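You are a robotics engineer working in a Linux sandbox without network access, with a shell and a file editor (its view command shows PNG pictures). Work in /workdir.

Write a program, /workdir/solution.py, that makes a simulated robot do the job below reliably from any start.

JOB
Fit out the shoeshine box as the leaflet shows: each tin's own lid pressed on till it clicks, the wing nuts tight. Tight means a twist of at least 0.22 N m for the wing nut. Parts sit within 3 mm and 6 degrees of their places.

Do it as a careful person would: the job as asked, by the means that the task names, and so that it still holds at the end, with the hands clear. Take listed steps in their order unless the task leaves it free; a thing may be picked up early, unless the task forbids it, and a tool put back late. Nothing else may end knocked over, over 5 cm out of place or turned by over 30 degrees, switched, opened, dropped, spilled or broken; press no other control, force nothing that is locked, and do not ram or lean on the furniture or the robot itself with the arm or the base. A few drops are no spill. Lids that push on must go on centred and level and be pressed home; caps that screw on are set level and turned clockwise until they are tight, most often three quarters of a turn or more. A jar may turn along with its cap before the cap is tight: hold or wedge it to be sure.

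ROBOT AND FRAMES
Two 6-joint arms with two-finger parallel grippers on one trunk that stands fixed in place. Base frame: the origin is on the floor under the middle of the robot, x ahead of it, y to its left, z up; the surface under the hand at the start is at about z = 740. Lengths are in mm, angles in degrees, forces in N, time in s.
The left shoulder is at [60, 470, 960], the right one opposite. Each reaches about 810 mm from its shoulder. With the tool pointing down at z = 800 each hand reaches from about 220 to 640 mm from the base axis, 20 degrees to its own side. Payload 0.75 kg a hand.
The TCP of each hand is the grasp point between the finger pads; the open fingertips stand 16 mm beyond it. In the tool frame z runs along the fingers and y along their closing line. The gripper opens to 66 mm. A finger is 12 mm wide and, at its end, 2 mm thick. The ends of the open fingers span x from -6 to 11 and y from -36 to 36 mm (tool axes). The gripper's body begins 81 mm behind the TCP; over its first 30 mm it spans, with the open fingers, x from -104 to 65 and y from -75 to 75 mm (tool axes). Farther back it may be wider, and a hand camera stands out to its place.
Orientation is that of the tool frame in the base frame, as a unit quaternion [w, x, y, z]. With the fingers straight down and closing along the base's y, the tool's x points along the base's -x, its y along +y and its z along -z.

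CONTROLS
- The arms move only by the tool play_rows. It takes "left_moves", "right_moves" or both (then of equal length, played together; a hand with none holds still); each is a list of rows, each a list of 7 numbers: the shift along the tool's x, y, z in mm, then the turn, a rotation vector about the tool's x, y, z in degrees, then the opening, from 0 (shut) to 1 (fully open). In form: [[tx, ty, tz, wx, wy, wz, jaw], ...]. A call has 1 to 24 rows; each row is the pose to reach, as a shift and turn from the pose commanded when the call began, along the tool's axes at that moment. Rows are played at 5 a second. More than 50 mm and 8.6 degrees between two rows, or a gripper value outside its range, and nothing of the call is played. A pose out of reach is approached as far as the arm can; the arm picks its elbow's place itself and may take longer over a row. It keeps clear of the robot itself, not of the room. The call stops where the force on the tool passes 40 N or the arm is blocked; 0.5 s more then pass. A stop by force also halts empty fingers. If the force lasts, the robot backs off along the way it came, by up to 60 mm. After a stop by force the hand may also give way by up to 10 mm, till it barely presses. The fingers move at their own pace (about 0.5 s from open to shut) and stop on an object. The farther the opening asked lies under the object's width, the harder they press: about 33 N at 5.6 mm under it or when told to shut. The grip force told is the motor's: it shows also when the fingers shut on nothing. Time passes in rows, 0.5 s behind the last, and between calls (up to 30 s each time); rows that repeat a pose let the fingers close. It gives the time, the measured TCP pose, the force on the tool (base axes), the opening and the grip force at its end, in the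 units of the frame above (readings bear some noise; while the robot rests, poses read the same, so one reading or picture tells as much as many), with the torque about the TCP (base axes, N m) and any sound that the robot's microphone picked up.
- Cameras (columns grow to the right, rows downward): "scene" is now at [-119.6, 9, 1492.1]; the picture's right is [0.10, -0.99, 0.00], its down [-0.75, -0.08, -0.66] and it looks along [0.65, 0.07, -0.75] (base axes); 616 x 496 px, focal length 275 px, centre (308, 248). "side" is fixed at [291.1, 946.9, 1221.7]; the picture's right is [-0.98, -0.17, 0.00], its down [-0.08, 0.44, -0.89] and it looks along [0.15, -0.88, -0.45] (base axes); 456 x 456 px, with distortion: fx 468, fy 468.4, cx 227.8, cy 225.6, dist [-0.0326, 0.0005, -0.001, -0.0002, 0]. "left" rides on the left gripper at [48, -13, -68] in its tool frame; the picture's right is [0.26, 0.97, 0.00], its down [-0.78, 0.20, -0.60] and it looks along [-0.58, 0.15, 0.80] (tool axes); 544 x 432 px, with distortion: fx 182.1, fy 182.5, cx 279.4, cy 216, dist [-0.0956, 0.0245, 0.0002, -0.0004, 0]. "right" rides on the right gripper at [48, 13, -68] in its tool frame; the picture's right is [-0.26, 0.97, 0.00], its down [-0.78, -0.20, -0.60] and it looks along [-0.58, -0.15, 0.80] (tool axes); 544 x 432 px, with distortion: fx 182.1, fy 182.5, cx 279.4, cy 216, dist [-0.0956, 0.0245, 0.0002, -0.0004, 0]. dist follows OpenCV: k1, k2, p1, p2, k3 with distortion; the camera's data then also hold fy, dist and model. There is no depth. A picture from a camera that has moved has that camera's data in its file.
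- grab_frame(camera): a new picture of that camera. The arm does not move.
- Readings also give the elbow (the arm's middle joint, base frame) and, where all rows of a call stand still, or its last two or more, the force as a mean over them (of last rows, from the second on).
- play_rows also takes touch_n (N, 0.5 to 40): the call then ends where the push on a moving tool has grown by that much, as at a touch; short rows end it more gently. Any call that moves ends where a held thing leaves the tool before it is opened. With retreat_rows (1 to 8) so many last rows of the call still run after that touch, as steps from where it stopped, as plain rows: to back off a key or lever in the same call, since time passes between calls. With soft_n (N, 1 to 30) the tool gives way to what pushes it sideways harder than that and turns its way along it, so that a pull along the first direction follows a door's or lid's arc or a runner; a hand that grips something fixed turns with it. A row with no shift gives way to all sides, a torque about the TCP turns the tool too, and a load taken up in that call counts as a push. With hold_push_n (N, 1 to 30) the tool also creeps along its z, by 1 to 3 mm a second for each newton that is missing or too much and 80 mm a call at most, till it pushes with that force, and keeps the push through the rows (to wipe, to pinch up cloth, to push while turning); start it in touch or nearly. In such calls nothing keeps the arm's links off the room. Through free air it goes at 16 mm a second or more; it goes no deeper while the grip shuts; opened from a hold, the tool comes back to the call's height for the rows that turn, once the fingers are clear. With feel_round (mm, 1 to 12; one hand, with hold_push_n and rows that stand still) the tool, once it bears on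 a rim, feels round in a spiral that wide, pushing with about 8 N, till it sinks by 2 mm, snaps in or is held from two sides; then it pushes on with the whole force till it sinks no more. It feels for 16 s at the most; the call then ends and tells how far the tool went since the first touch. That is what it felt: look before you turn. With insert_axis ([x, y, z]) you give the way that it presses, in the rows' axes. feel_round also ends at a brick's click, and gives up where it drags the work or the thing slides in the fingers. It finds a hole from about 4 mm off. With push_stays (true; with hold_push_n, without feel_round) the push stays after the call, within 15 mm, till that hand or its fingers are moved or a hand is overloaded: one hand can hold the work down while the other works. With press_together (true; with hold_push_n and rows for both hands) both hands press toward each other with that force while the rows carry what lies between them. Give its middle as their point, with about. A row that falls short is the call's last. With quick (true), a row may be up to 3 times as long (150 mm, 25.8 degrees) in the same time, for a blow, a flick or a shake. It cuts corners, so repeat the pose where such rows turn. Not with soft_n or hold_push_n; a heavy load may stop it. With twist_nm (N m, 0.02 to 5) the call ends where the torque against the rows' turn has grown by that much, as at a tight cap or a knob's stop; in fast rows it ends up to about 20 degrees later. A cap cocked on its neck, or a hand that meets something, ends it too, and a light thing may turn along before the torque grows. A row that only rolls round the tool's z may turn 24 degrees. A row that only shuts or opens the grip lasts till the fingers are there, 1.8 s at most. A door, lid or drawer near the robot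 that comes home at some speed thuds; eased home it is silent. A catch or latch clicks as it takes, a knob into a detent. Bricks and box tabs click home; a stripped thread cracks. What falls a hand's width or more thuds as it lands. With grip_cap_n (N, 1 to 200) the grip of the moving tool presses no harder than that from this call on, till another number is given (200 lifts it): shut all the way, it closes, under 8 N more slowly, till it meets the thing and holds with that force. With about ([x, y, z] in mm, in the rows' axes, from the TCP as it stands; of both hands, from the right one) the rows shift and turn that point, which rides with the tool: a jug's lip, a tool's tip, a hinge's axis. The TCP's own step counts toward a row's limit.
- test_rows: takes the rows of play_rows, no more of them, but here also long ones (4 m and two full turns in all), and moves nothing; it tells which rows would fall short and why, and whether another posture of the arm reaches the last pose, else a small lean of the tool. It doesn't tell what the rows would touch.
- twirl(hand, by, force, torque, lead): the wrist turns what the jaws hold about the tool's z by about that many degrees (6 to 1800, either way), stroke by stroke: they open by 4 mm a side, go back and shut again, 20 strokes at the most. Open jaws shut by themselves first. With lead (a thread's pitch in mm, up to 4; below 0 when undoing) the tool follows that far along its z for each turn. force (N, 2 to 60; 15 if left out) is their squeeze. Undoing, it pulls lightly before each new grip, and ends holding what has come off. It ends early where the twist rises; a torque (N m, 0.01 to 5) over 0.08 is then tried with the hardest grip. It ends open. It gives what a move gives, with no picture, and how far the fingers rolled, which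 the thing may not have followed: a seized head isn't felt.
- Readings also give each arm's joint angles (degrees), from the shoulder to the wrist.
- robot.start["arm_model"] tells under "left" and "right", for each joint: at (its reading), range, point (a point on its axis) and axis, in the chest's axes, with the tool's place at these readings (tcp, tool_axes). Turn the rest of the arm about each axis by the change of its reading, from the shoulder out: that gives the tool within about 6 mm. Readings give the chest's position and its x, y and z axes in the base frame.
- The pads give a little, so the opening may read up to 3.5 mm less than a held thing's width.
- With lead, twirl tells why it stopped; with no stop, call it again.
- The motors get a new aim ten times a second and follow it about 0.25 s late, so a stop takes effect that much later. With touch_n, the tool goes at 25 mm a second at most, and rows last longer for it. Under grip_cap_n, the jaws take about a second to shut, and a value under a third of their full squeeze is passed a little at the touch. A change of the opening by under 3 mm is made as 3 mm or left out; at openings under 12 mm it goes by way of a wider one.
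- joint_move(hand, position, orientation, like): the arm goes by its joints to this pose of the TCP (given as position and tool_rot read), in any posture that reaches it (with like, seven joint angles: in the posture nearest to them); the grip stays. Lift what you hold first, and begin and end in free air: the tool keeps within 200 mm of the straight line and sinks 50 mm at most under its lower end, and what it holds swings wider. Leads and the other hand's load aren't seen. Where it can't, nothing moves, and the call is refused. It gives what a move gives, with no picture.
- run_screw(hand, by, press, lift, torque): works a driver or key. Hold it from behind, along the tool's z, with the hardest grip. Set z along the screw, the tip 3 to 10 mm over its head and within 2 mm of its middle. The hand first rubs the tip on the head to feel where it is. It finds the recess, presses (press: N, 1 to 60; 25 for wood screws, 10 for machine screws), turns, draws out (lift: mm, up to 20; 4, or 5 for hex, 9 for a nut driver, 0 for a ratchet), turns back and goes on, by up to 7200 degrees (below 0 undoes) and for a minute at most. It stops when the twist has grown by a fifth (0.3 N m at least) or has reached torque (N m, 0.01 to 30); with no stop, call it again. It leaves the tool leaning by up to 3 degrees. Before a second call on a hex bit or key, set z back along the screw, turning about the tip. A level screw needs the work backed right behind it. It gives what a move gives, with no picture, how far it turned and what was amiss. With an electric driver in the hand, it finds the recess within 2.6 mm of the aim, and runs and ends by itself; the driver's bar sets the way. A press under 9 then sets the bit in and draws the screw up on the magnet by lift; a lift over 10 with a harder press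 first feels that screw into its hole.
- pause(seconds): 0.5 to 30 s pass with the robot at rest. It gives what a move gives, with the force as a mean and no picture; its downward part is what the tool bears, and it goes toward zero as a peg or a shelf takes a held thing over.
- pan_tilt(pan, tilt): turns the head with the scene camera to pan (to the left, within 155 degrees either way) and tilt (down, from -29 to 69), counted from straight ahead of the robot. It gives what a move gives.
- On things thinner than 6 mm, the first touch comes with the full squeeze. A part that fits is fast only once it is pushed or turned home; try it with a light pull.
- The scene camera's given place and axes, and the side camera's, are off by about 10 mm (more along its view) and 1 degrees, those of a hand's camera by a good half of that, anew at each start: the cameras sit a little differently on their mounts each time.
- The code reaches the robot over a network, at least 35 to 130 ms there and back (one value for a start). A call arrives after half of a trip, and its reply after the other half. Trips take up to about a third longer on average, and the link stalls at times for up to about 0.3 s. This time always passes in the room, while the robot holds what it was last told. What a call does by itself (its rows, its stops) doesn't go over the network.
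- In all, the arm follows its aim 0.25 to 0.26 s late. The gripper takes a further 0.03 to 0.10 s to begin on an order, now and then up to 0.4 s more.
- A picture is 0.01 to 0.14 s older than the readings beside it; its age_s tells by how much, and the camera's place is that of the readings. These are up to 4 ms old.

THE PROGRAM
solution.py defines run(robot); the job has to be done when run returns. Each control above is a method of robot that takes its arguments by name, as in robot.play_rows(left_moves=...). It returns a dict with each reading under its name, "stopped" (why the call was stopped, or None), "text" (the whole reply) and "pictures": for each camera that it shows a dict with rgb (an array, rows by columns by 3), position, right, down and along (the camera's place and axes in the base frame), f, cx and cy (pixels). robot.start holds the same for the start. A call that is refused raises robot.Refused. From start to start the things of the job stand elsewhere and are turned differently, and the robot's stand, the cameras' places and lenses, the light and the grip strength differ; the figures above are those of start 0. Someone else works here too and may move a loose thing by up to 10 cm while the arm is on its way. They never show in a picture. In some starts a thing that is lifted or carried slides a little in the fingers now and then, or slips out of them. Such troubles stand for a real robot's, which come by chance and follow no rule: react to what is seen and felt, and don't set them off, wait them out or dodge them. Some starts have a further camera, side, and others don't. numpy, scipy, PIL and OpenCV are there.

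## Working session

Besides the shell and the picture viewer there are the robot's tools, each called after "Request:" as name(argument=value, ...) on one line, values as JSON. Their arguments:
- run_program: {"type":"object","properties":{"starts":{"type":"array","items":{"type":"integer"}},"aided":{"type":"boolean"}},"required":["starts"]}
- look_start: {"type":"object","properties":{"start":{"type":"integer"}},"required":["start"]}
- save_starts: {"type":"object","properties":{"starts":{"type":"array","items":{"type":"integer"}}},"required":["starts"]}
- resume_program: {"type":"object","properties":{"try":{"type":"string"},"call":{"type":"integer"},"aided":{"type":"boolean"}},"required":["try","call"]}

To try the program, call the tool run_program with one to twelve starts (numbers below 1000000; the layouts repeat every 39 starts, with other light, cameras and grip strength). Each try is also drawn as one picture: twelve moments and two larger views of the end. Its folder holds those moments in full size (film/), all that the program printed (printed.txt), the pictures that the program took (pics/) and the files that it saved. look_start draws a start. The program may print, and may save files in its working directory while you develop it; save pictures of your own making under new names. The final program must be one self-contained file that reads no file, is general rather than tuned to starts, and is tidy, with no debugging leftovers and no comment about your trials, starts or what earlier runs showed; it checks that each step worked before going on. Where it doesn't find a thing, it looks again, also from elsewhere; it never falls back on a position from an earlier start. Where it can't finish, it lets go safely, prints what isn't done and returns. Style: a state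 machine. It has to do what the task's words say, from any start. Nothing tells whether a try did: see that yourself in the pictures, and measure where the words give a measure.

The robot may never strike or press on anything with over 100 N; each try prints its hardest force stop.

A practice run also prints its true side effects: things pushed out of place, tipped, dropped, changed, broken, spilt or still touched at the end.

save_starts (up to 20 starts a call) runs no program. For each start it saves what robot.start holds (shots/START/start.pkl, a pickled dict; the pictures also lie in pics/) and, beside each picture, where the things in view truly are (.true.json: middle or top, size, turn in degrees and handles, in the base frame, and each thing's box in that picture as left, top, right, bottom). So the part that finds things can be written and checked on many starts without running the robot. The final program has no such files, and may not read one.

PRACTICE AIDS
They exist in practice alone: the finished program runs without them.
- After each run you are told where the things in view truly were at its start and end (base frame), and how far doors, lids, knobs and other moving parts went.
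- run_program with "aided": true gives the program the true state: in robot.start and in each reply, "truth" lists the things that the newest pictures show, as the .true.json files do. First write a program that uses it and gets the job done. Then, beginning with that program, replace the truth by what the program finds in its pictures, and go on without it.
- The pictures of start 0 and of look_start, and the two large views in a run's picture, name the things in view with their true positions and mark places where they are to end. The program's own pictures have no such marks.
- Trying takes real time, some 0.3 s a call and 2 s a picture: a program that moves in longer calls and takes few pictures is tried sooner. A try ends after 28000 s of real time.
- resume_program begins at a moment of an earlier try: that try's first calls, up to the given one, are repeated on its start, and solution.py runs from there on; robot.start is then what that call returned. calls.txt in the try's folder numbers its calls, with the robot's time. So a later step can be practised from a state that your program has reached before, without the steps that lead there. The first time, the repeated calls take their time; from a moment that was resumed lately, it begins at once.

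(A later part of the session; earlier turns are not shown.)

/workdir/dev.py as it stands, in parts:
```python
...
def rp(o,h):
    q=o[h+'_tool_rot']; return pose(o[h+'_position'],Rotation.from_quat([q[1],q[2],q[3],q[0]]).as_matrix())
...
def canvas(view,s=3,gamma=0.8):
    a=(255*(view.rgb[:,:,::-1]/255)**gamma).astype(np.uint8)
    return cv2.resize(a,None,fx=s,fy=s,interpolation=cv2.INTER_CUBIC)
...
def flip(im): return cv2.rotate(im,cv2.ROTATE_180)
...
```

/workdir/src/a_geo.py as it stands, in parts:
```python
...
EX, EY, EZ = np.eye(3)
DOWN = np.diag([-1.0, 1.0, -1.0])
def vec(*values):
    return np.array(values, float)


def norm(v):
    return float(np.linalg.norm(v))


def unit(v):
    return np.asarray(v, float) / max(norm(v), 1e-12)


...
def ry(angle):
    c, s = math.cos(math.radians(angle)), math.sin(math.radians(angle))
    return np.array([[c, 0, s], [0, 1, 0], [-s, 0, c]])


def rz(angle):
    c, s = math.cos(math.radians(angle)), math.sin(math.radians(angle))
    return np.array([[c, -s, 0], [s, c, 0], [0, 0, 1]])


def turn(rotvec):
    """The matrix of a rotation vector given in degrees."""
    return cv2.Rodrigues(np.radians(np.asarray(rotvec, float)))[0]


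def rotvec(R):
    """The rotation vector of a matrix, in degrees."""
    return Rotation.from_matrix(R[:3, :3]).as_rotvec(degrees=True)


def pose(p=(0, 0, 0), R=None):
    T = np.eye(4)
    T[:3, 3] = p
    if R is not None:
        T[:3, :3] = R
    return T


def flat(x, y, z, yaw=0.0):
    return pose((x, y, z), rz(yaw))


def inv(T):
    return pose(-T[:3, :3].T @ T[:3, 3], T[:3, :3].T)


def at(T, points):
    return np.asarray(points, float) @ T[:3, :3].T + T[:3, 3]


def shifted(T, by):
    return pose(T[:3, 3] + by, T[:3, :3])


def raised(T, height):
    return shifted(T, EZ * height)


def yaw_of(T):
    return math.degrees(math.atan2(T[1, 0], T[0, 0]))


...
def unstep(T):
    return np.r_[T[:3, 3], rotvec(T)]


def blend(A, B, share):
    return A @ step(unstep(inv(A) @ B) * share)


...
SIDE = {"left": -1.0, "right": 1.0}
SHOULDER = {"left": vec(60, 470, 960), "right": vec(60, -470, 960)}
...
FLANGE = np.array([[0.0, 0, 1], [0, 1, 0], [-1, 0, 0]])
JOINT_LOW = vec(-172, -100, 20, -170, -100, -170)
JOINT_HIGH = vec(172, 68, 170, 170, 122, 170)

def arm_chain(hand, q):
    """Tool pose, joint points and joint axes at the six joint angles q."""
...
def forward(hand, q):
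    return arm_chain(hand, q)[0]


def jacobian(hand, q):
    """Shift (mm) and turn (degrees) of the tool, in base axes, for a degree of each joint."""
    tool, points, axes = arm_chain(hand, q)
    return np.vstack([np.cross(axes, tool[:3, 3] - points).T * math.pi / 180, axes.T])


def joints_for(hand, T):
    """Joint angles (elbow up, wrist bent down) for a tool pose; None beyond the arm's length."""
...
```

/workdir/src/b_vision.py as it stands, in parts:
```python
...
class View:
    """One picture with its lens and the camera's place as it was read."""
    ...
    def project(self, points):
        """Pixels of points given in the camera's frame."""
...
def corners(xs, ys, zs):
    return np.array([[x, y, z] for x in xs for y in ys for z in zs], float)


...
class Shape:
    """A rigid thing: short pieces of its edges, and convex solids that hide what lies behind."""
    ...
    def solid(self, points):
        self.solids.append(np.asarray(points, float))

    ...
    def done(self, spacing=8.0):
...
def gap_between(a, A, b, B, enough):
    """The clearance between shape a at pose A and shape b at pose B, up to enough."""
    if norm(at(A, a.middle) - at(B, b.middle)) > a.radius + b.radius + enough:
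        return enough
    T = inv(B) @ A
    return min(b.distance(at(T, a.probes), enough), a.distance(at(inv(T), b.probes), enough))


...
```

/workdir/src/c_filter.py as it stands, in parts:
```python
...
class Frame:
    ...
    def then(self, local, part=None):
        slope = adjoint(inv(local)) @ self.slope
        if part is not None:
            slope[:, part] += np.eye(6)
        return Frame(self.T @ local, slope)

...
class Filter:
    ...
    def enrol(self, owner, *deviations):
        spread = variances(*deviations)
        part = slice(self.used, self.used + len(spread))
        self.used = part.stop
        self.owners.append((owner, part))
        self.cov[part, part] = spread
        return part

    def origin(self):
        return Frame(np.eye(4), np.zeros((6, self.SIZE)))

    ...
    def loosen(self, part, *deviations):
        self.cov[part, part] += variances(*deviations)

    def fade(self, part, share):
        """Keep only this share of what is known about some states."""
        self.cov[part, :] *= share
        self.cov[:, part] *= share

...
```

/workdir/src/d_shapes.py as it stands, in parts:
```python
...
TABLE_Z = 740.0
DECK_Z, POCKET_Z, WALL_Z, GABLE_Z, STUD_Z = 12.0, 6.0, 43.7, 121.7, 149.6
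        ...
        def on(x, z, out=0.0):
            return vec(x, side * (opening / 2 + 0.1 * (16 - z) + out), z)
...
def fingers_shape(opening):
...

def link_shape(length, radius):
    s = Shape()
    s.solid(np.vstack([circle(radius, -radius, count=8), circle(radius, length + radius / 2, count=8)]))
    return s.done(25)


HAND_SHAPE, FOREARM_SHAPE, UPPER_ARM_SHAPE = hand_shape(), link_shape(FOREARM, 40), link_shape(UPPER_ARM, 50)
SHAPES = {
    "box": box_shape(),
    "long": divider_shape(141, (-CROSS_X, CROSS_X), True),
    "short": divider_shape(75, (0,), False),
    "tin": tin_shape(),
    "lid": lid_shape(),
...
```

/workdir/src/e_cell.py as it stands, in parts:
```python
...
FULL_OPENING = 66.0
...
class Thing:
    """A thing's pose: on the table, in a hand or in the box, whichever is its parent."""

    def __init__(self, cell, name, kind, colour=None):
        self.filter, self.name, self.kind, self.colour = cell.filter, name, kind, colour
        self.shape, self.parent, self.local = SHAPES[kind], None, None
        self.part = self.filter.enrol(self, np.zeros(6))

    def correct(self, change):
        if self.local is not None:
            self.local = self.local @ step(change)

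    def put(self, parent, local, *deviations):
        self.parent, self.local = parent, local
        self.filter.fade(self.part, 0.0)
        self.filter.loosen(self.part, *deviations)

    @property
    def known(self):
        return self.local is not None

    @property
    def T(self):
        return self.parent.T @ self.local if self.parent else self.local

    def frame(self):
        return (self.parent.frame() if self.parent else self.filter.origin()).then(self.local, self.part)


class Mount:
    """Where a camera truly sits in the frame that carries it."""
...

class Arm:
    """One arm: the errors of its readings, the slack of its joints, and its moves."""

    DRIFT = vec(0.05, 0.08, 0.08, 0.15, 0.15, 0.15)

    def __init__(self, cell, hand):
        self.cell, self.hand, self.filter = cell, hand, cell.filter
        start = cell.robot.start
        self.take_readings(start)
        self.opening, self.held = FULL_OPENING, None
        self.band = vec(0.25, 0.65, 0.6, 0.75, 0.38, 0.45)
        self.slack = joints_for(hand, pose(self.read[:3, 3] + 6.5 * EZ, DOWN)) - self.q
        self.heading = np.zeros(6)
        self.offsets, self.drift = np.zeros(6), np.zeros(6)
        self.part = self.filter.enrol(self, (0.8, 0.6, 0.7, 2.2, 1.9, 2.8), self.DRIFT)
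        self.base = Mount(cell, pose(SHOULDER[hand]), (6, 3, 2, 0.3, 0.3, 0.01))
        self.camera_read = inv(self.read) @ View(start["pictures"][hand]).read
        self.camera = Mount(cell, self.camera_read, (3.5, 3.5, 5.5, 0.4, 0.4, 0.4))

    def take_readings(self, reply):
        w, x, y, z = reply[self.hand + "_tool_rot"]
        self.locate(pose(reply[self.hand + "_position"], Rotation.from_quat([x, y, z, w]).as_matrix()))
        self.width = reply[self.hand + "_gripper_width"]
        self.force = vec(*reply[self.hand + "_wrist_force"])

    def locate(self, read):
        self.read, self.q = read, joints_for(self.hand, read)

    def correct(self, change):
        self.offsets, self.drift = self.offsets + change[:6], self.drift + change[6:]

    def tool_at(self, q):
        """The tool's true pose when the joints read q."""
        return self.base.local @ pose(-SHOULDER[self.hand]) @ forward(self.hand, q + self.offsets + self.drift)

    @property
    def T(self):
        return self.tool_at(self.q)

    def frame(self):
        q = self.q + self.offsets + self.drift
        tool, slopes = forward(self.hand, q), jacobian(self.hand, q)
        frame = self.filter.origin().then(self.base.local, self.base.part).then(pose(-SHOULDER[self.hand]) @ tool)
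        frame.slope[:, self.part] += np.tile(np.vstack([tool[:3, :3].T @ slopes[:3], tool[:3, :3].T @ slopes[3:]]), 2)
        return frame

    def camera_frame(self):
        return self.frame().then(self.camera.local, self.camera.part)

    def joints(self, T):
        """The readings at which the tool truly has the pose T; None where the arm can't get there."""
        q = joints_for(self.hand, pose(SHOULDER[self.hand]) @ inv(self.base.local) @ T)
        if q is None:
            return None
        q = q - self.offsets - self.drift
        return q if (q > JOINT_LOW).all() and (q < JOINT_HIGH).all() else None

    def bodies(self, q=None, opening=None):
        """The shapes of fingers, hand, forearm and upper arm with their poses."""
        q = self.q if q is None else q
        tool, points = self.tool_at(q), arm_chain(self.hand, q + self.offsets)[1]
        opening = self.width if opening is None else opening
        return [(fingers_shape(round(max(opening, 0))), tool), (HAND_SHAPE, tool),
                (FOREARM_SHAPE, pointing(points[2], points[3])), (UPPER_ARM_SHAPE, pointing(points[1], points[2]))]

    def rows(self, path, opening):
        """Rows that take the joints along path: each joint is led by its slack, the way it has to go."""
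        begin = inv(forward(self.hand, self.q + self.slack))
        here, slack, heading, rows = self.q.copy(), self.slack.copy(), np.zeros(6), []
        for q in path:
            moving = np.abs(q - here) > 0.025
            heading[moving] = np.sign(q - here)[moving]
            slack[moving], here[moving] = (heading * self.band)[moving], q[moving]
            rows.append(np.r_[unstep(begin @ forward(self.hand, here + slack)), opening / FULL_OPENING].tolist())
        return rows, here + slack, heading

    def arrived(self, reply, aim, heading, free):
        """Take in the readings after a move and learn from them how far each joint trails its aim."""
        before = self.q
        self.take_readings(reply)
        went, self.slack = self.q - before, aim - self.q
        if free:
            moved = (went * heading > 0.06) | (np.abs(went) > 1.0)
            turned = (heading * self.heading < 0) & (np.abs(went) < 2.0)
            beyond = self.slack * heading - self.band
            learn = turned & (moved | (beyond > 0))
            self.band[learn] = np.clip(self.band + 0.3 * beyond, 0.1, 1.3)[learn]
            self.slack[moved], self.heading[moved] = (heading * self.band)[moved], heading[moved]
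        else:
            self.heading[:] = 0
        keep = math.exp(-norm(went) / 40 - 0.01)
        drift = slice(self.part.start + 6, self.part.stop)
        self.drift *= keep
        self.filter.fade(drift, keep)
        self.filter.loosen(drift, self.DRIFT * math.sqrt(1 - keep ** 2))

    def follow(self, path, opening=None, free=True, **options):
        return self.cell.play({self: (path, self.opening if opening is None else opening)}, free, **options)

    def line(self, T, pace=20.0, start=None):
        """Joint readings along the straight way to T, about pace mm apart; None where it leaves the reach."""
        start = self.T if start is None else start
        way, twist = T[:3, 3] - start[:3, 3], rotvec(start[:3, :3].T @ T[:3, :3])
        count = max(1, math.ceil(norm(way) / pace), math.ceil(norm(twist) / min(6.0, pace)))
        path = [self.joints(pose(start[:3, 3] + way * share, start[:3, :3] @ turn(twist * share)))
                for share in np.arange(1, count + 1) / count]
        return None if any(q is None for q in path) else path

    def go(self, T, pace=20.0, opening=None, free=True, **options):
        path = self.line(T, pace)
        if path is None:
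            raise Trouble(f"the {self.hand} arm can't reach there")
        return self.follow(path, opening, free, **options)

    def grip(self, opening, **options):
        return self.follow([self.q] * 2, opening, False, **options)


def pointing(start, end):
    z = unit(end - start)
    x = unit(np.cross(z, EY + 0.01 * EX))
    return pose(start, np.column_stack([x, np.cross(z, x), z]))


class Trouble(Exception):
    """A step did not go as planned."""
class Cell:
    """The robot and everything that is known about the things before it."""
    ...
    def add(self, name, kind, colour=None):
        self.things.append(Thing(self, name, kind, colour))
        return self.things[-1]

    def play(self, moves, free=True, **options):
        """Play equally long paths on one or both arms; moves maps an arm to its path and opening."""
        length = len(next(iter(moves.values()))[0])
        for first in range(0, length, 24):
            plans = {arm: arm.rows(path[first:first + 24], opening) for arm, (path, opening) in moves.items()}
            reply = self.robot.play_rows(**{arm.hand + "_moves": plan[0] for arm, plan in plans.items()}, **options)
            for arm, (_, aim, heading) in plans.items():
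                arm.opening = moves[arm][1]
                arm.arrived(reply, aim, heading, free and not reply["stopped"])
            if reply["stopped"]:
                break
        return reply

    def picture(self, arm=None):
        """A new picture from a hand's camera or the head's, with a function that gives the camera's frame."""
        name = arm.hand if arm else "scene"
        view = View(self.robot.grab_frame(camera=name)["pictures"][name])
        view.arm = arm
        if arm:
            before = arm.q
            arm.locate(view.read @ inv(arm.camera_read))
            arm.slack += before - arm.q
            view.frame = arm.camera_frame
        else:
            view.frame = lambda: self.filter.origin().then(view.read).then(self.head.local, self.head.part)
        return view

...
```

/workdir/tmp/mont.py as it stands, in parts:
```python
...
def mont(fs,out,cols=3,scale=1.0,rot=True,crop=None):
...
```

View /workdir/tmp/a.png

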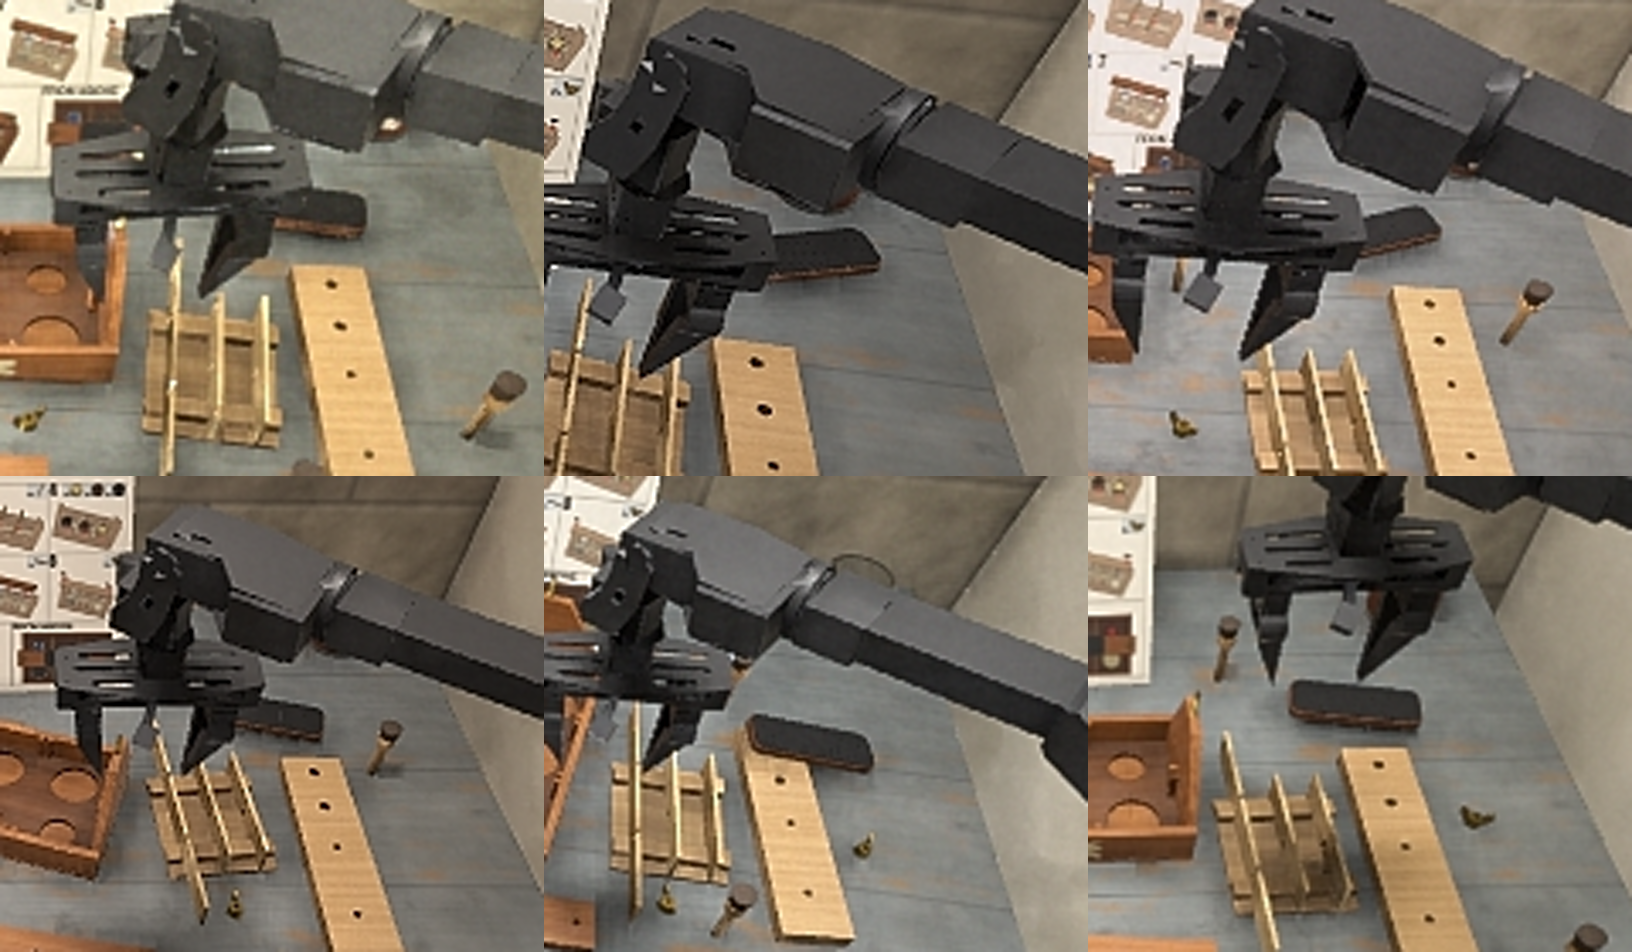

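```bash
cd /workdir && python3 - <<'E'
s=open('src/e_cell.py').read()
a=s.index('class Arm:'); b=s.index('def pointing')
new='''class Arm:
    """One arm: the errors of its readings, the slack of its joints, and its moves."""

    DRIFT = vec(0.05, 0.08, 0.08, 0.15, 0.15, 0.15)
    JITTER = vec(0.08, 0.09, 0.12, 0.2, 0.15, 0.2)

    def __init__(self, cell, hand):
        self.cell, self.hand, self.filter = cell, hand, cell.filter
        start = cell.robot.start
        self.take_readings(start)
        self.opening = FULL_OPENING
        self.slack, self.doubt = self.dead_band(self.q)[0], np.ones(6)
        self.offsets, self.drift = np.zeros(6), np.zeros(6)
        self.part = self.filter.enrol(self, (0.8, 0.6, 0.7, 2.2, 1.9, 2.8), self.DRIFT)
        self.base = Mount(cell, pose(SHOULDER[hand]), (6, 3, 2, 0.3, 0.3, 0.01))
        self.camera_read, self.pictures = inv(self.read) @ View(start["pictures"][hand]).read, 1
        self.camera = Mount(cell, self.camera_read, (3.5, 3.5, 5.5, 0.4, 0.4, 0.4))

    def take_readings(self, reply):
        w, x, y, z = reply[self.hand + "_tool_rot"]
        self.locate(pose(reply[self.hand + "_position"], Rotation.from_quat([x, y, z, w]).as_matrix()))
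        self.width = reply[self.hand + "_gripper_width"]
        self.force = vec(*reply[self.hand + "_wrist_force"])

    def take_camera_place(self, place):
        """A picture tells the camera's place, and with it the tool's, once more."""
        self.pictures += 1
        self.camera_read = blend(self.camera_read, inv(self.read) @ place, 1 / self.pictures)
        before = self.q
        self.locate(blend(self.read, place @ inv(self.camera_read), 0.5))
        self.slack += before - self.q

    def locate(self, read):
        self.read, self.q = read, joints_for(self.hand, read)

    def correct(self, change):
        self.offsets, self.drift = self.offsets + change[:6], self.drift + change[6:]

    def tool_at(self, q):
        """The tool's true pose when the joints read q."""
        return self.base.local @ pose(-SHOULDER[self.hand]) @ forward(self.hand, q + self.offsets + self.drift)

    @property
    def T(self):
        return self.tool_at(self.q)

    @property
    def held(self):
        return next((thing for thing in self.cell.things if thing.known and thing.parent is self), None)

    def frame(self):
        q = self.q + self.offsets + self.drift
        tool, slopes = forward(self.hand, q), jacobian(self.hand, q)
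        frame = self.filter.origin().then(self.base.local, self.base.part).then(pose(-SHOULDER[self.hand]) @ tool)
        frame.slope[:, self.part] += np.tile(np.vstack([tool[:3, :3].T @ slopes[:3], tool[:3, :3].T @ slopes[3:]]), 2)
        return frame

    def camera_frame(self):
        return self.frame().then(self.camera.local, self.camera.part)

    def joints(self, T):
        """The readings at which the tool truly has the pose T; None where the arm can't get there."""
        q = joints_for(self.hand, pose(SHOULDER[self.hand]) @ inv(self.base.local) @ T)
        if q is None:
            return None
        q = q - self.offsets - self.drift
        return q if (q > JOINT_LOW).all() and (q < JOINT_HIGH).all() else None

    def bodies(self, q=None, opening=None):
        """The shapes of fingers, hand, forearm and upper arm with their poses."""
        q = self.q if q is None else q
        tool, points = self.tool_at(q), arm_chain(self.hand, q + self.offsets)[1]
        opening = self.width if opening is None else opening
        return [(fingers_shape(round(max(opening, 0))), tool), (HAND_SHAPE, tool),
                (FOREARM_SHAPE, pointing(points[2], points[3])), (UPPER_ARM_SHAPE, pointing(points[1], points[2]))]

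    def dead_band(self, q):
        """How far each joint's aim lies beyond it at rest: the middle of that range and half its width."""
        tool = forward(self.hand, q)
        reach = norm((at(tool, (0, 0, -100)) - SHOULDER[self.hand])[:2]) / 100
        return vec(0, -0.2 * reach, -0.3, 0, -0.08, 0), vec(0.13, 0.16 * reach, 0.35, 0.12, 0.17, 0.12)

    def rows(self, path, opening):
        """Rows that take the joints along path: each joint is led by its slack, the way it has to go."""
        begin = inv(forward(self.hand, self.q + self.slack))
        here, slack, heading, rows = self.q.copy(), self.slack.copy(), np.zeros(6), []
        for q in path:
            moving = np.abs(q - here) > 0.025
            middle, half = self.dead_band(q)
            heading[moving] = np.sign(q - here)[moving]
            slack[moving], here[moving] = (middle + heading * half)[moving], q[moving]
            rows.append(np.r_[unstep(begin @ forward(self.hand, here + slack)), opening / FULL_OPENING].tolist())
        return rows, here + slack, heading

    def arrived(self, reply, aim=None, heading=None, free=False):
        """Take in the readings after a move. One through free air shows where the joints' aim really lies."""
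        before = self.q
        self.take_readings(reply)
        went, (middle, half) = self.q - before, self.dead_band(self.q)
        if aim is None:
            self.slack, self.doubt = middle, np.ones(6)
        else:
            self.slack, self.doubt = aim - self.q, self.doubt + (0.02 * norm(went)) ** 2 + 0.0005
        if free:
            moved = (went * heading > 0.06) | (np.abs(went) > 1.5)
            likely = np.where(moved, middle + heading * half, np.clip(self.slack, middle - half, middle + half))
            gain = self.doubt / (self.doubt + self.JITTER ** 2)
            self.slack += gain * (likely - self.slack)
            self.doubt *= 1 - gain * moved
        keep = math.exp(-norm(went) / 40 - 0.01)
        drift = slice(self.part.start + 6, self.part.stop)
        self.drift *= keep
        self.filter.fade(drift, keep)
        self.filter.loosen(drift, self.DRIFT * math.sqrt(1 - keep ** 2))

    def follow(self, path, opening=None, free=True, **options):
        return self.cell.play({self: (path, self.opening if opening is None else opening)}, free, **options)

    def line(self, T, pace=20.0, start=None):
        """Joint readings along the straight way to T, about pace mm apart; None where it leaves the reach."""
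        start = self.T if start is None else start
        way, twist = T[:3, 3] - start[:3, 3], rotvec(start[:3, :3].T @ T[:3, :3])
        count = max(1, math.ceil(norm(way) / pace), math.ceil(norm(twist) / min(5.5, pace)))
        path = [self.joints(pose(start[:3, 3] + way * share, start[:3, :3] @ turn(twist * share)))
                for share in np.arange(1, count + 1) / count]
        return None if any(q is None for q in path) else path

    def go(self, T, pace=20.0, opening=None, free=True, **options):
        path = self.line(T, pace)
        if path is None:
            raise Trouble(f"the {self.hand} arm can't reach there")
        return self.follow(path, opening, free, **options)

    def grip(self, opening, **options):
        return self.follow([self.q], opening, False, **options)


'''
s=s[:a]+new+s[b:]
s=s.replace('''                arm.arrived(reply, aim, heading, free and not reply["stopped"])
''','''                if reply["stopped"] or "hold_push_n" in options:
                    arm.arrived(reply)
                else:
                    arm.arrived(reply, aim, heading, free)
''')
s=s.replace('''            before = arm.q
            arm.locate(view.read @ inv(arm.camera_read))
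            arm.slack += before - arm.q
''','''            arm.take_camera_place(view.read)
''')
s=s.replace('''    @property
    def known(self):''','''    def hand_to(self, parent, *deviations):
        """Let the thing, as it lies, go along with another parent from now on."""
        self.put(parent, inv(parent.T) @ self.T if parent else self.T, *deviations)

    @property
    def known(self):''')
open('src/e_cell.py','w').write(s)
s=open('src/a_geo.py').read()
s=s.replace("JOINT_LOW = vec(-172, -100, 20, -170, -100, -170)","JOINT_LOW = vec(-172, -100, 31, -120, 8, -172)").replace("JOINT_HIGH = vec(172, 68, 170, 170, 122, 170)","JOINT_HIGH = vec(172, 68, 165, 120, 122, 172)")
open('src/a_geo.py','w').write(s)
E
cat > src/f_plan.py <<'E'


# ---------------------------------------------------------------- choosing grasps and ways

PINCH = vec(2.4, 0, 14)
SHUT = 0.0
HAND_MARGIN, ARM_MARGIN, TRAVEL_MARGIN = 5.0, 15.0, 14.0
ROUND_KINDS = ("tin", "lid", "bottle", "dauber")


def leaning(heading, lean):
    """The tool pointing down, then swung by lean about its closing line toward the heading."""
    return rz(heading) @ ry(-lean) @ DOWN


class Grasp:
    """A pose of the tool in a thing's frame, with the thing's width there and the openings to come and go."""

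    def __init__(self, point, lean, width, play, cost=0.0, heading=0.0):
        self.tool = pose(point, leaning(heading, lean)) @ pose(-PINCH)
        self.lean, self.width, self.cost = lean, width, cost + (min(abs(lean), 50) / 22) ** 2
        self.wide, self.loose = min(FULL_OPENING, width + play), min(FULL_OPENING, width + 5)


def grasps_of(kind):
    leans = range(-45, 46, 5)
    if kind in ("long", "short"):
        return [Grasp((0, 0, 23), lean, 4, 14) for lean in leans]
    if kind == "tin":
        return [Grasp((0, 0, 14), lean, 54.4, 12) for lean in leans]
    if kind == "lid":
        return [Grasp((0, 0, 3.8 + abs(lean) / 18), lean, 57.6, 12) for lean in leans]
    if kind == "bottle":
        return [Grasp((0, 0, 70), lean, 28, 20) for lean in range(-60, 61, 5)]
    if kind == "dauber":
        return [Grasp((0, 0, 64), lean, 21, 24) for lean in range(-60, 61, 5)]
    if kind == "bar":
        return [Grasp((0, 0, 6.5), lean, 54, 12) for lean in leans]
    if kind == "pad":
        return [Grasp((0, 0, 16.5), lean, 56, 12) for lean in leans]
    return [Grasp((0, 0, 4 + abs(lean) / 18), lean, 16.5, 14) for lean in leans]


GRASPS = {kind: grasps_of(kind) for kind in SHAPES}


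def twins(kind):
    """The turns about its upright axis that leave a thing looking the same."""
    return [flat(0, 0, 0, yaw) for yaw in range(0, 360, 6 if kind in ROUND_KINDS else 180)]


def strain(q):
    """How awkward a posture is: near the end of the reach, of a joint's range, or with a straight wrist."""
    short = vec(58 - q[2], 35 - q[4], q[4] - 105, abs(q[5]) - 135, abs(q[3]) - 70) / vec(9, 10, 6, 14, 20)
    return float((np.maximum(short, 0) ** 2).sum())


class Planner:
    """Finds grasps and ways on which an arm and its load touch nothing."""

    def __init__(self, cell):
        self.cell = cell

    def obstacles(self, arm, but=()):
        found = [(t.shape, t.T, 0.0) for t in self.cell.things if t.known and t.parent is not arm and t not in but]
        for other in self.cell.arms.values():
            if other is not arm:
                found += [(shape, T, 8.0) for shape, T in other.bodies()]
        return found + [(TRUNK_SHAPE, np.eye(4), 10.0)]

    @staticmethod
    def clearance(arm, q, opening, obstacles, enough, load=None):
        """The least gap, up to enough, between the arm at the readings q and the table or an obstacle."""
        bodies = [body + (margin,) for body, margin in zip(arm.bodies(q, opening), (0, HAND_MARGIN, ARM_MARGIN))]
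        if load:
            bodies.append((load.shape, bodies[0][1] @ load.local, 0))
        for shape, T, margin in bodies:
            enough = min(enough, (shape.points @ T[2, :3]).min() + T[2, 3] - TABLE_Z - margin + 2 * (margin == 0))
            for other, place, more in obstacles:
                if enough < 0:
                    return enough
                enough = gap_between(shape, T, other, place, enough + margin + more) - margin - more
        return enough

    def stances(self, arm, grasp, places, rise):
        """The poses among places where the arm reaches a grasp and the spot above it, the easiest first."""
        found = []
        for place in places:
            tool = place @ grasp.tool
            if tool[2, 2] < -0.4:
                q = arm.joints(tool)
                above = None if q is None else arm.joints(raised(tool, rise))
                if above is not None and abs(above - q).max() < 60:
                    found.append((max(strain(q), strain(above)), len(found), q, place))
        return sorted(found)

    def best_stance(self, arm, stances, opening, obstacles, bound, wanted=5.0):
        """Of some stances the one with the least cost under bound, counting tight gaps: (cost, place)."""
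        best = (bound, None)
        for cost, _, q, place in stances:
            if cost >= best[0]:
                break
            gap = self.clearance(arm, q, opening, obstacles, wanted)
            if gap > 0.3 and cost + 0.4 * (wanted - gap) ** 2 < best[0]:
                best = (cost + 0.4 * (wanted - gap) ** 2, place)
        return best

    def choose(self, arm, thing, goal=None, bound=25.0):
        """The best way to take a thing and bring it to goal: (cost, grasp, thing's pose now, and there) or None."""
        obstacles, best = self.obstacles(arm, [thing]), None
        for grasp in sorted(GRASPS[thing.kind], key=lambda g: g.cost):
            if grasp.cost >= bound:
                break
            picks = self.stances(arm, grasp, [thing.T @ twin for twin in twins(thing.kind)], 70)
            cost, there = grasp.cost, None
            if picks and goal is not None:
                places = self.stances(arm, grasp, [goal @ twin for twin in twins(thing.kind)], 70)
                more, there = self.best_stance(arm, places, grasp.loose, obstacles, bound - cost - picks[0][0])
                if there is None:
                    continue
                cost += more
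            more, here = self.best_stance(arm, picks, grasp.wide, obstacles, bound - cost)
            if here is not None:
                bound = cost + more
                best = (bound, grasp, here, there)
        return best

    def sweep(self, arm, start, end):
        """Joint readings from start to end, so close that each step fits in a row."""
        poses = [arm.tool_at(start + (end - start) * share) for share in np.linspace(0, 1, 9)]
        steps = [unstep(inv(a) @ b) for a, b in zip(poses, poses[1:])]
        count = math.ceil(8 * max(max(norm(d[:3]) / 32, norm(d[3:]) / 5.8) for d in steps) + 1e-6)
        return [start + (end - start) * (k + 1) / count for k in range(count)]

    def way(self, arm, T, opening):
        """A path to the tool pose T: straight up as far as needed, across, and straight down."""
        obstacles, load, here = self.obstacles(arm), arm.held, arm.T
        for height in np.arange(min(here[2, 3], T[2, 3]), TABLE_Z + 380, 25):
            ends = [self.lifted(arm, end, height - end[2, 3]) for end in (here, T)]
            if any(end is None for end in ends):
                continue
            first = ends[0][-1] if ends[0] else arm.q
            down = ends[1][::-1] + [arm.joints(T)]
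            across = self.sweep(arm, first, down[0])
            if all(self.clearance(arm, q, opening, obstacles, TRAVEL_MARGIN + 1, load) > TRAVEL_MARGIN
                   for q in [first] + across):
                return ends[0] + across + down[1:]
        return None

    @staticmethod
    def lifted(arm, T, rise):
        """The path straight up from T; where the reach ends, it draws in toward the shoulder."""
        if rise < 1:
            return []
        inward = unit((SHOULDER[arm.hand] - T[:3, 3]) * vec(1, 1, 0))
        for draw in (0, 0.15, 0.3):
            first = min(rise, 70)
            lower = arm.line(raised(T, first), 24, T)
            upper = [] if rise <= first else arm.line(shifted(T, EZ * rise + inward * draw * rise), 24, raised(T, first))
            if lower is not None and upper is not None:
                return lower + upper
        return None

    def travel(self, arm, T, opening=None):
        opening = arm.opening if opening is None else opening
        path = None if arm.joints(T) is None else self.way(arm, T, max(opening, arm.width))
        if path is None:
            raise Trouble(f"the {arm.hand} arm has no free way")
        reply = arm.follow(path, opening)
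        if reply["stopped"]:
            raise Trouble(f"the {arm.hand} arm was stopped on its way")
E
cat >> src/d_shapes.py <<'E'
E
python3 - <<'E'
s=open('/workdir/src/d_shapes.py').read()
s=s.replace('''def link_shape(''','''def trunk_shape():
    s = Shape()
    s.solid(corners((-200, 150), (-560, 560), (700, 835)))
    return s.done(60)


def link_shape(''').replace('SHAPES = {','TRUNK_SHAPE = trunk_shape()\nSHAPES = {')
open('/workdir/src/d_shapes.py','w').write(s)
E
cat > tmp/fake.py <<'E'
from dev import *
from lay import truth,tpose,kind_of
class FakeRobot:
    def __init__(s,st): s.start=pickle.load(open(f'/workdir/shots/{st}/start.pkl','rb'))
def park(cell):
    for a in cell.arms.values(): a.locate(pose((250,-SIDE[a.hand]*520,1080),DOWN))
SL=[('long',flat(0,0,12)),('short',flat(-47,0,12,90)),('short',flat(47,0,12,90))]+[('tin',flat(x,-39,6)) for x in (-95,0,95)]+[('lid',flat(x,-39,19)) for x in (-95,0,95)]+\
 [('bottle',flat(-95,39,6)),('dauber',flat(-21,39,6)),('dauber',flat(21,39,6)),('bottle',flat(95,39,6)),('bar',flat(0,0,GABLE_Z)),('nut',flat(-148,0,GABLE_Z+16)),('nut',flat(148,0,GABLE_Z+16)),('pad',flat(0,0,GABLE_Z+4))]
E
cat > tmp/p1.py <<'E'
from fake import *
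for B in [flat(440,0,740,-90),flat(490,0,740,-90),flat(530,0,740,-90),flat(440,0,740,90),flat(490,0,740,90)]:
    cell=Cell(FakeRobot(0)); park(cell); P=Planner(cell); box=cell.add('box','box'); box.put(None,B,np.zeros(6))
    print(B[:3,3],yaw_of(B)); t0=time.time()
    for k,T in SL:
        s=''
        for a in cell.arms.values():
            ob=P.obstacles(a); best=(40,None,None)
            for g in sorted(GRASPS[k],key=lambda g:g.cost):
                if k=='nut' and g.lean: continue
                c,pl=P.best_stance(a,P.stances(a,g,[B@T@w for w in twins(k)],70),g.loose,ob,best[0]-g.cost)
                if pl is not None: best=(c+g.cost,g,pl)
            if best[1]:
                q=a.joints(best[2]@best[1].tool)
                s+=' | %s %4.1f lean %3d hd %4.0f gap %.1f q2 %3.0f'%(a.hand[0],best[0],best[1].lean,yaw_of(best[2]),P.clearance(a,q,best[1].loose,ob,9),q[2])
            else: s+=' | %s none'%a.hand[0]+' '*30
        print('  %-7s%4d'%(k,T[0,3]),s)
        th=cell.add(k,k); th.put(box,T,np.zeros(6))
    print(time.time()-t0)
E
./py tmp/p1.py
```

```text
[440.   0. 740.] -90.0
  long      0  | l  0.8 lean  20 hd  -90 gap 9.0 q2  60 | r  0.8 lean  20 hd   90 gap 9.0 q2  60
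  short   -47  | l none                               | r none                              
  short    47  | l none                               | r none                              
  tin     -95  | l none                               | r none                              
  tin       0  | l  9.2 lean   5 hd  -36 gap 0.4 q2  53 | r  9.2 lean   5 hd   36 gap 0.4 q2  53
  tin      95  | l none                               | r none                              
  lid     -95  | l none                               | r none                              
  lid       0  | l  7.1 lean   5 hd  -36 gap 1.1 q2  53 | r  7.1 lean   5 hd   36 gap 1.1 q2  53
  lid      95  | l none                               | r none                              
  bottle  -95  | l  0.2 lean -10 hd -174 gap 6.4 q2  65 | r  4.6 lean  40 hd   54 gap 9.0 q2  52
  dauber  -21  | l  0.8 lean  20 hd  -48 gap 9.0 q2  63 | r  1.8 lean  25 hd   48 gap 9.0 q2  57
  dauber   21  | l  2.7 lean  30 hd  -84 gap 5.5 q2  54 | r  0.8 lean  20 hd   48 gap 9.0 q2  63
  bottle   95  | l  4.6 lean  40 hd  -54 gap 9.0 q2  52 | r  0.2 lean -10 hd  174 gap 6.3 q2  65
  bar       0  | l  1.4 lean -25 hd   90 gap 9.0 q2  63 | r  1.4 lean -25 hd  -90 gap 9.0 q2  63
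  nut    -148  | l  3.6 lean   0 hd  -90 gap 2.0 q2  74 | r none                              
  nut     148  | l none                               | r  3.6 lean   0 hd   90 gap 2.0 q2  74
  pad       0  | l  2.8 lean -25 hd   90 gap 3.3 q2  62 | r  2.8 lean -25 hd  -90 gap 3.3 q2  62
5.440111875534058
[490.   0. 740.] -90.0
  long      0  | l  2.4 lean  30 hd  -90 gap 9.0 q2  54 | r  2.4 lean  30 hd   90 gap 9.0 q2  54
  short   -47  | l none                               | r none                              
  short    47  | l none                               | r none                              
  tin     -95  | l none                               | r none                              
  tin       0  | l none                               | r none                              
  tin      95  | l none                               | r none                              
  lid     -95  | l none                               | r none                              
  lid       0  | l none                               | r none                              
  lid      95  | l none                               | r none                              
  bottle  -95  | l  1.1 lean -20 hd -174 gap 4.5 q2  60 | r  6.9 lean  60 hd   72 gap 4.0 q2  52
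  dauber  -21  | l  1.9 lean  30 hd  -48 gap 9.0 q2  63 | r  2.9 lean  35 hd   48 gap 9.0 q2  57
  dauber   21  | l  5.4 lean  55 hd   -6 gap 4.2 q2  57 | r  1.9 lean  30 hd   36 gap 9.0 q2  62
  bottle   95  | l  7.0 lean  55 hd  -30 gap 9.0 q2  48 | r  1.1 lean -20 hd  174 gap 4.6 q2  60
  bar       0  | l  3.5 lean  40 hd  -90 gap 9.0 q2  61 | r  3.5 lean  40 hd   90 gap 9.0 q2  61
  nut    -148  | l  4.7 lean   0 hd   90 gap 2.0 q2  60 | r none                              
  nut     148  | l none                               | r  4.7 lean   0 hd  -90 gap 2.0 q2  60
  pad       0  | l  4.8 lean  40 hd  -90 gap 3.3 q2  60 | r  4.8 lean  40 hd   90 gap 3.3 q2  60
4.287857294082642
[530.   0. 740.] -90.0
  long      0  | l 11.0 lean  35 hd  -90 gap 2.0 q2  41 | r  9.7 lean  35 hd   90 gap 2.5 q2  41
  short   -47  | l none                               | r none                              
  short    47  | l none                               | r none                              
  tin     -95  | l none                               | r none                              
  tin       0  | l none                               | r none                              
  tin      95  | l none                               | r none                              
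  lid     -95  | l none                               | r none                              
  lid       0  | l none                               | r none                              
  lid      95  | l none                               | r none                              
  bottle  -95  | l  2.5 lean -30 hd -174 gap 4.2 q2  57 | r 11.8 lean  55 hd   54 gap 8.5 q2  39
  dauber  -21  | l  2.9 lean  35 hd  -42 gap 8.6 q2  57 | r  4.8 lean  45 hd   60 gap 9.0 q2  53
  dauber   21  | l  6.4 lean  55 hd  -12 gap 3.7 q2  52 | r  2.9 lean  35 hd   42 gap 9.0 q2  57
  bottle   95  | l 12.1 lean  60 hd  -36 gap 3.3 q2  43 | r  2.4 lean -30 hd  174 gap 4.4 q2  57
  bar       0  | l  7.3 lean  45 hd  -90 gap 9.0 q2  50 | r  7.3 lean  45 hd   90 gap 9.0 q2  50
  nut    -148  | l none                               | r none                              
  nut     148  | l none                               | r none                              
  pad       0  | l  9.7 lean  45 hd  -90 gap 3.1 q2  49 | r  9.7 lean  45 hd   90 gap 3.1 q2  49
3.3844387531280518
[440.   0. 740.] 90.0
  long      0  | l  0.8 lean  20 hd  -90 gap 9.0 q2  60 | r  0.8 lean  20 hd   90 gap 9.0 q2  60
  short   -47  | l none                               | r none                              
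  short    47  | l none                               | r none                              
  tin     -95  | l none                               | r none                              
  tin       0  | l none                               | r none                              
  tin      95  | l none                               | r none                              
  lid     -95  | l none                               | r none                              
  lid       0  | l none                               | r none                              
  lid      95  | l none                               | r none                              
  bottle  -95  | l  2.2 lean  30 hd  -60 gap 9.0 q2  58 | r  0.0 lean   0 hd   90 gap 5.1 q2  75
  dauber  -21  | l  0.5 lean  15 hd  -54 gap 9.0 q2  62 | r  0.2 lean -10 hd -174 gap 9.0 q2  65
  dauber   21  | l  0.2 lean  10 hd  -96 gap 9.0 q2  64 | r  0.5 lean  15 hd   54 gap 5.1 q2  62
  bottle   95  | l  0.0 lean   0 hd  180 gap 6.9 q2  77 | r  2.2 lean  30 hd   60 gap 9.0 q2  58
  bar       0  | l  1.4 lean -25 hd   90 gap 9.0 q2  63 | r  1.4 lean -25 hd  -90 gap 9.0 q2  63
  nut    -148  | l none                               | r  3.6 lean   0 hd   90 gap 2.0 q2  74
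  nut     148  | l  3.6 lean   0 hd  -90 gap 2.0 q2  74 | r none                              
  pad       0  | l  2.8 lean -25 hd   90 gap 3.3 q2  62 | r  2.8 lean -25 hd  -90 gap 3.3 q2  62
3.7415778636932373
[490.   0. 740.] 90.0
  long      0  | l  2.4 lean  30 hd  -90 gap 9.0 q2  54 | r  2.4 lean  30 hd   90 gap 9.0 q2  54
  short   -47  | l none                               | r none                              
  short    47  | l none                               | r none                              
  tin     -95  | l none                               | r none                              
  tin       0  | l none                               | r none                              
  tin      95  | l none                               | r none                              
  lid     -95  | l none                               | r none                              
  lid       0  | l none                               | r none                              
  lid      95  | l none                               | r none                              
  bottle  -95  | l  3.5 lean  40 hd  -42 gap 9.0 q2  58 | r  0.0 lean   0 hd  -90 gap 9.0 q2  63
  dauber  -21  | l  1.3 lean  25 hd  -66 gap 9.0 q2  63 | r  0.5 lean  15 hd   48 gap 9.0 q2  63
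  dauber   21  | l  0.5 lean  15 hd  -48 gap 9.0 q2  63 | r  1.3 lean  25 hd   72 gap 4.7 q2  62
  bottle   95  | l  0.0 lean   0 hd   90 gap 9.0 q2  63 | r  3.5 lean  40 hd   42 gap 9.0 q2  58
  bar       0  | l  3.5 lean  40 hd  -90 gap 9.0 q2  61 | r  3.5 lean  40 hd   90 gap 9.0 q2  61
  nut    -148  | l none                               | r  4.7 lean   0 hd  -90 gap 2.0 q2  60
  nut     148  | l  4.7 lean   0 hd   90 gap 2.0 q2  60 | r none                              
  pad       0  | l  4.8 lean  40 hd  -90 gap 3.3 q2  60 | r  4.8 lean  40 hd   90 gap 3.3 q2  60
2.503607988357544
```

```bash
cd /workdir && cat exp/e2.py; ls runs/007_start0/pics | grep png | tr '\n' ' '; cat tmp/g2.py; cat tmp/mont.py | head -20
```

```text
def main(robot):
    L=A(robot,'left'); R=A(robot,'right')
    L.go([300,450,1050],DOWN); R.go([300,-450,1050],DOWN)
    # fingers against the pale wall / table
    for arm,p in((L,(480,60,960)),(R,(520,-200,960))):
        arm.radial(p,35,0)
        for j in (1,.8,.6,.4,.2,0):
            arm.go(arm.p,jaw=j,hold=3,quiet=True); arm.pic()
        arm.go([300,450*(1 if arm is L else -1),1050],DOWN,jaw=1)
    # mutual views of the grippers
    R.go([330,-110,930],DOWN)
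    L.go([330,200,950],ori(-90,40),jaw=1); L.pic()
    for roll in (45,90,135):
        R.go([330,-110,930],ori(0,0,roll)); L.pic()
    R.go([330,-110,930],ori(0,0,0))
    for roll in (-45,-90):
        R.go([330,-110,930],ori(0,0,roll)); L.pic()
    L.go([330,60,950],ori(-90,60),jaw=1)
    for roll in (-90,-45,0,45,90,135,180):
        R.go([330,-110,930],ori(0,0,roll)); L.pic()
    L.go([300,450,1050],DOWN)
    R.go([330,-110,930],ori(0,0,90))
    R.go([432,-130,830],ori(0,0,90),jaw=.6); R.pic()
    R.go([432,-130,775],step=15); R.pic()
    R.go([432,-130,775],jaw=0,hold=3); R.pic()
    for k in range(1,7):
        R.go([432-8*k,-130,775],step=4)
    R.pic()
    for k in range(1,4):
        R.go([432-48,-130,775],ori(0,0,90+5*k),hold=1)
    R.pic()
    for k in range(1,5):
        R.go([432-48,-130,775+6*k],hold=1)
    R.pic()
    R.go([432-48,-130,775],hold=1)
    R.go(R.p,jaw=.6,hold=3)
    R.go(R.p+[0,0,100])
000_left.png 000_right.png 000_scene.png 000_side.png 006_left.png 008_left.png 010_left.png 013_left.png 015_left.png 017_left.png 022_right.png 025_right.png 027_right.png 029_right.png 031_right.png 034_right.png 039_left.png 042_left.png 044_left.png 046_left.png 050_left.png 052_left.png 056_left.png 058_left.png 060_left.png 063_left.png 065_left.png 067_left.png 070_left.png 075_right.png 077_right.png 079_right.png 087_right.png 092_right.png 098_right.png from boxm import *
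from scipy.optimize import least_squares
L=load('007'); v=View(L[19][2]['pictures']['right'])
obs={'far':[(66,1,632,745),(66,-1,980,663),(12.8,-1,849,690)],'near':[(66,1,635,793),(66,-1,1003,708),(12.8,-1,866,739),(12.8,1,787,747)],
'apex':[(66,1,588,705),(66,-1,1030,612),(12.8,-1,877,648)],'top':[(66,1,368,243),(66,-1,1131,188),(12.8,-1,922,194)],
'ikink':[(66,1,393,535),(66,-1,1233,411),(12.8,-1,1006,438)],'okink':[(66,1,400,667),(66,-1,1268,500),(12.8,-1,1040,542),(12.8,1,768,596)],
'h1':[(66,1,290,158),(66,-1,1202,119),(12.8,-1,962,122)],'h2':[(66,1,220,199),(66,-1,1303,142),(12.8,-1,1031,149)],'h3':[(66,1,106,262),(66,-1,1451,167),(12.8,-1,1130,189)],
'farup':[(66,1,400,235),(66,-1,1075,212),(12.8,-1,891,200)]}
M=mount('right')
def res(z):
    T=inv(M@step(z[:6])); out=[z[:6]*[.1,.1,.1,1,1,1]]
    for k,(n,l) in enumerate(obs.items()):
        p=z[6+3*k:9+3*k]
        for w,s,a,b in l: out.append(v.project(at(T,(p[0],s*(w/2+p[1]),p[2])))-[543-(a/3-.5),431-(b/3-.5)])
    return np.concatenate(out)
r=least_squares(res,np.r_[np.zeros(6),np.tile([0,0,-20],len(obs))]); print(r.x[:6],r.fun.std())
for k,n in enumerate(obs): print(n,r.x[6+3*k:9+3*k])
import cv2,glob,numpy as np,sys
def mont(fs,out,cols=3,scale=1.0,rot=True,crop=None):
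    ims=[]
    for f in fs:
        a=cv2.imread(f) if isinstance(f,str) else f
        if rot and a.shape[1]==544: a=cv2.rotate(a,cv2.ROTATE_180)
        if crop: a=a[crop[1]:crop[3],crop[0]:crop[2]]
        a=cv2.resize(a,None,fx=scale,fy=scale,interpolation=cv2.INTER_CUBIC)
        if isinstance(f,str): cv2.putText(a,f.split('/')[-1][:-4],(3,16),0,0.55,(0,255,255),1)
        ims.append(a)
    h=max(a.shape[0] for a in ims); w=max(a.shape[1] for a in ims)
    ims=[cv2.copyMakeBorder(a,0,h-a.shape[0],0,w-a.shape[1],0) for a in ims]
    while len(ims)%cols: ims.append(ims[0]*0)
    cv2.imwrite(out,np.vstack([np.hstack(ims[i:i+cols]) for i in range(0,len(ims),cols)]))
if __name__=='__main__':
    run=sys.argv[1]; ids=sys.argv[2].split(',')
    fs=[]
    allf=sorted(glob.glob(f'runs/{run}*/pics/*.png'),key=lambda f:int(f.split('/')[-1].split('_')[0]))
    for i in ids:
        a,b=(i.split('-')+[i])[:2]
```

```bash
cd /workdir && cat > tmp/g3.py <<'E'
from dev import *
L=load('007'); ims=[]
last=None; out=[]
for n,k,o in L:
    if 'right_position' in o: last=o
    if n=='grab_frame' and 'left' in o['pictures']: out.append((View(o['pictures']['left']),rp(last,'right'),last['right_gripper_width']))
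out=out[-7:]
pickle.dump(out,open('tmp/mut.pkl','wb'))
for v,R,w in out[:6]:
    T=inv(v.read)@R; c=v.project(at(T,(0,0,-30))); print(T[:3,3],c,w)
    im=flip(canvas(v,4,0.55)); x,y=int((543-c[0])*4),int((431-c[1])*4)
    im=cv2.copyMakeBorder(im,400,400,400,400,0); ims.append(im[y+400-260:y+400+260,x+400-290:x+400+290])
mont(ims,'tmp/a.png',3,1,False)
E
./py tmp/g3.py
```

```text
[-14.18 -43.46 250.69] [263.92 205.17] 66.0
[-14.32 -43.7  250.75] [263.79 204.99] 66.0
[-14.85 -44.06 250.32] [263.47 204.74] 66.0
[-15.07 -44.13 250.08] [263.32 204.68] 66.0
[-15.15 -43.82 250.52] [263.24 204.91] 66.0
[-14.8  -43.74 249.26] [263.38 204.9 ] 66.0
```

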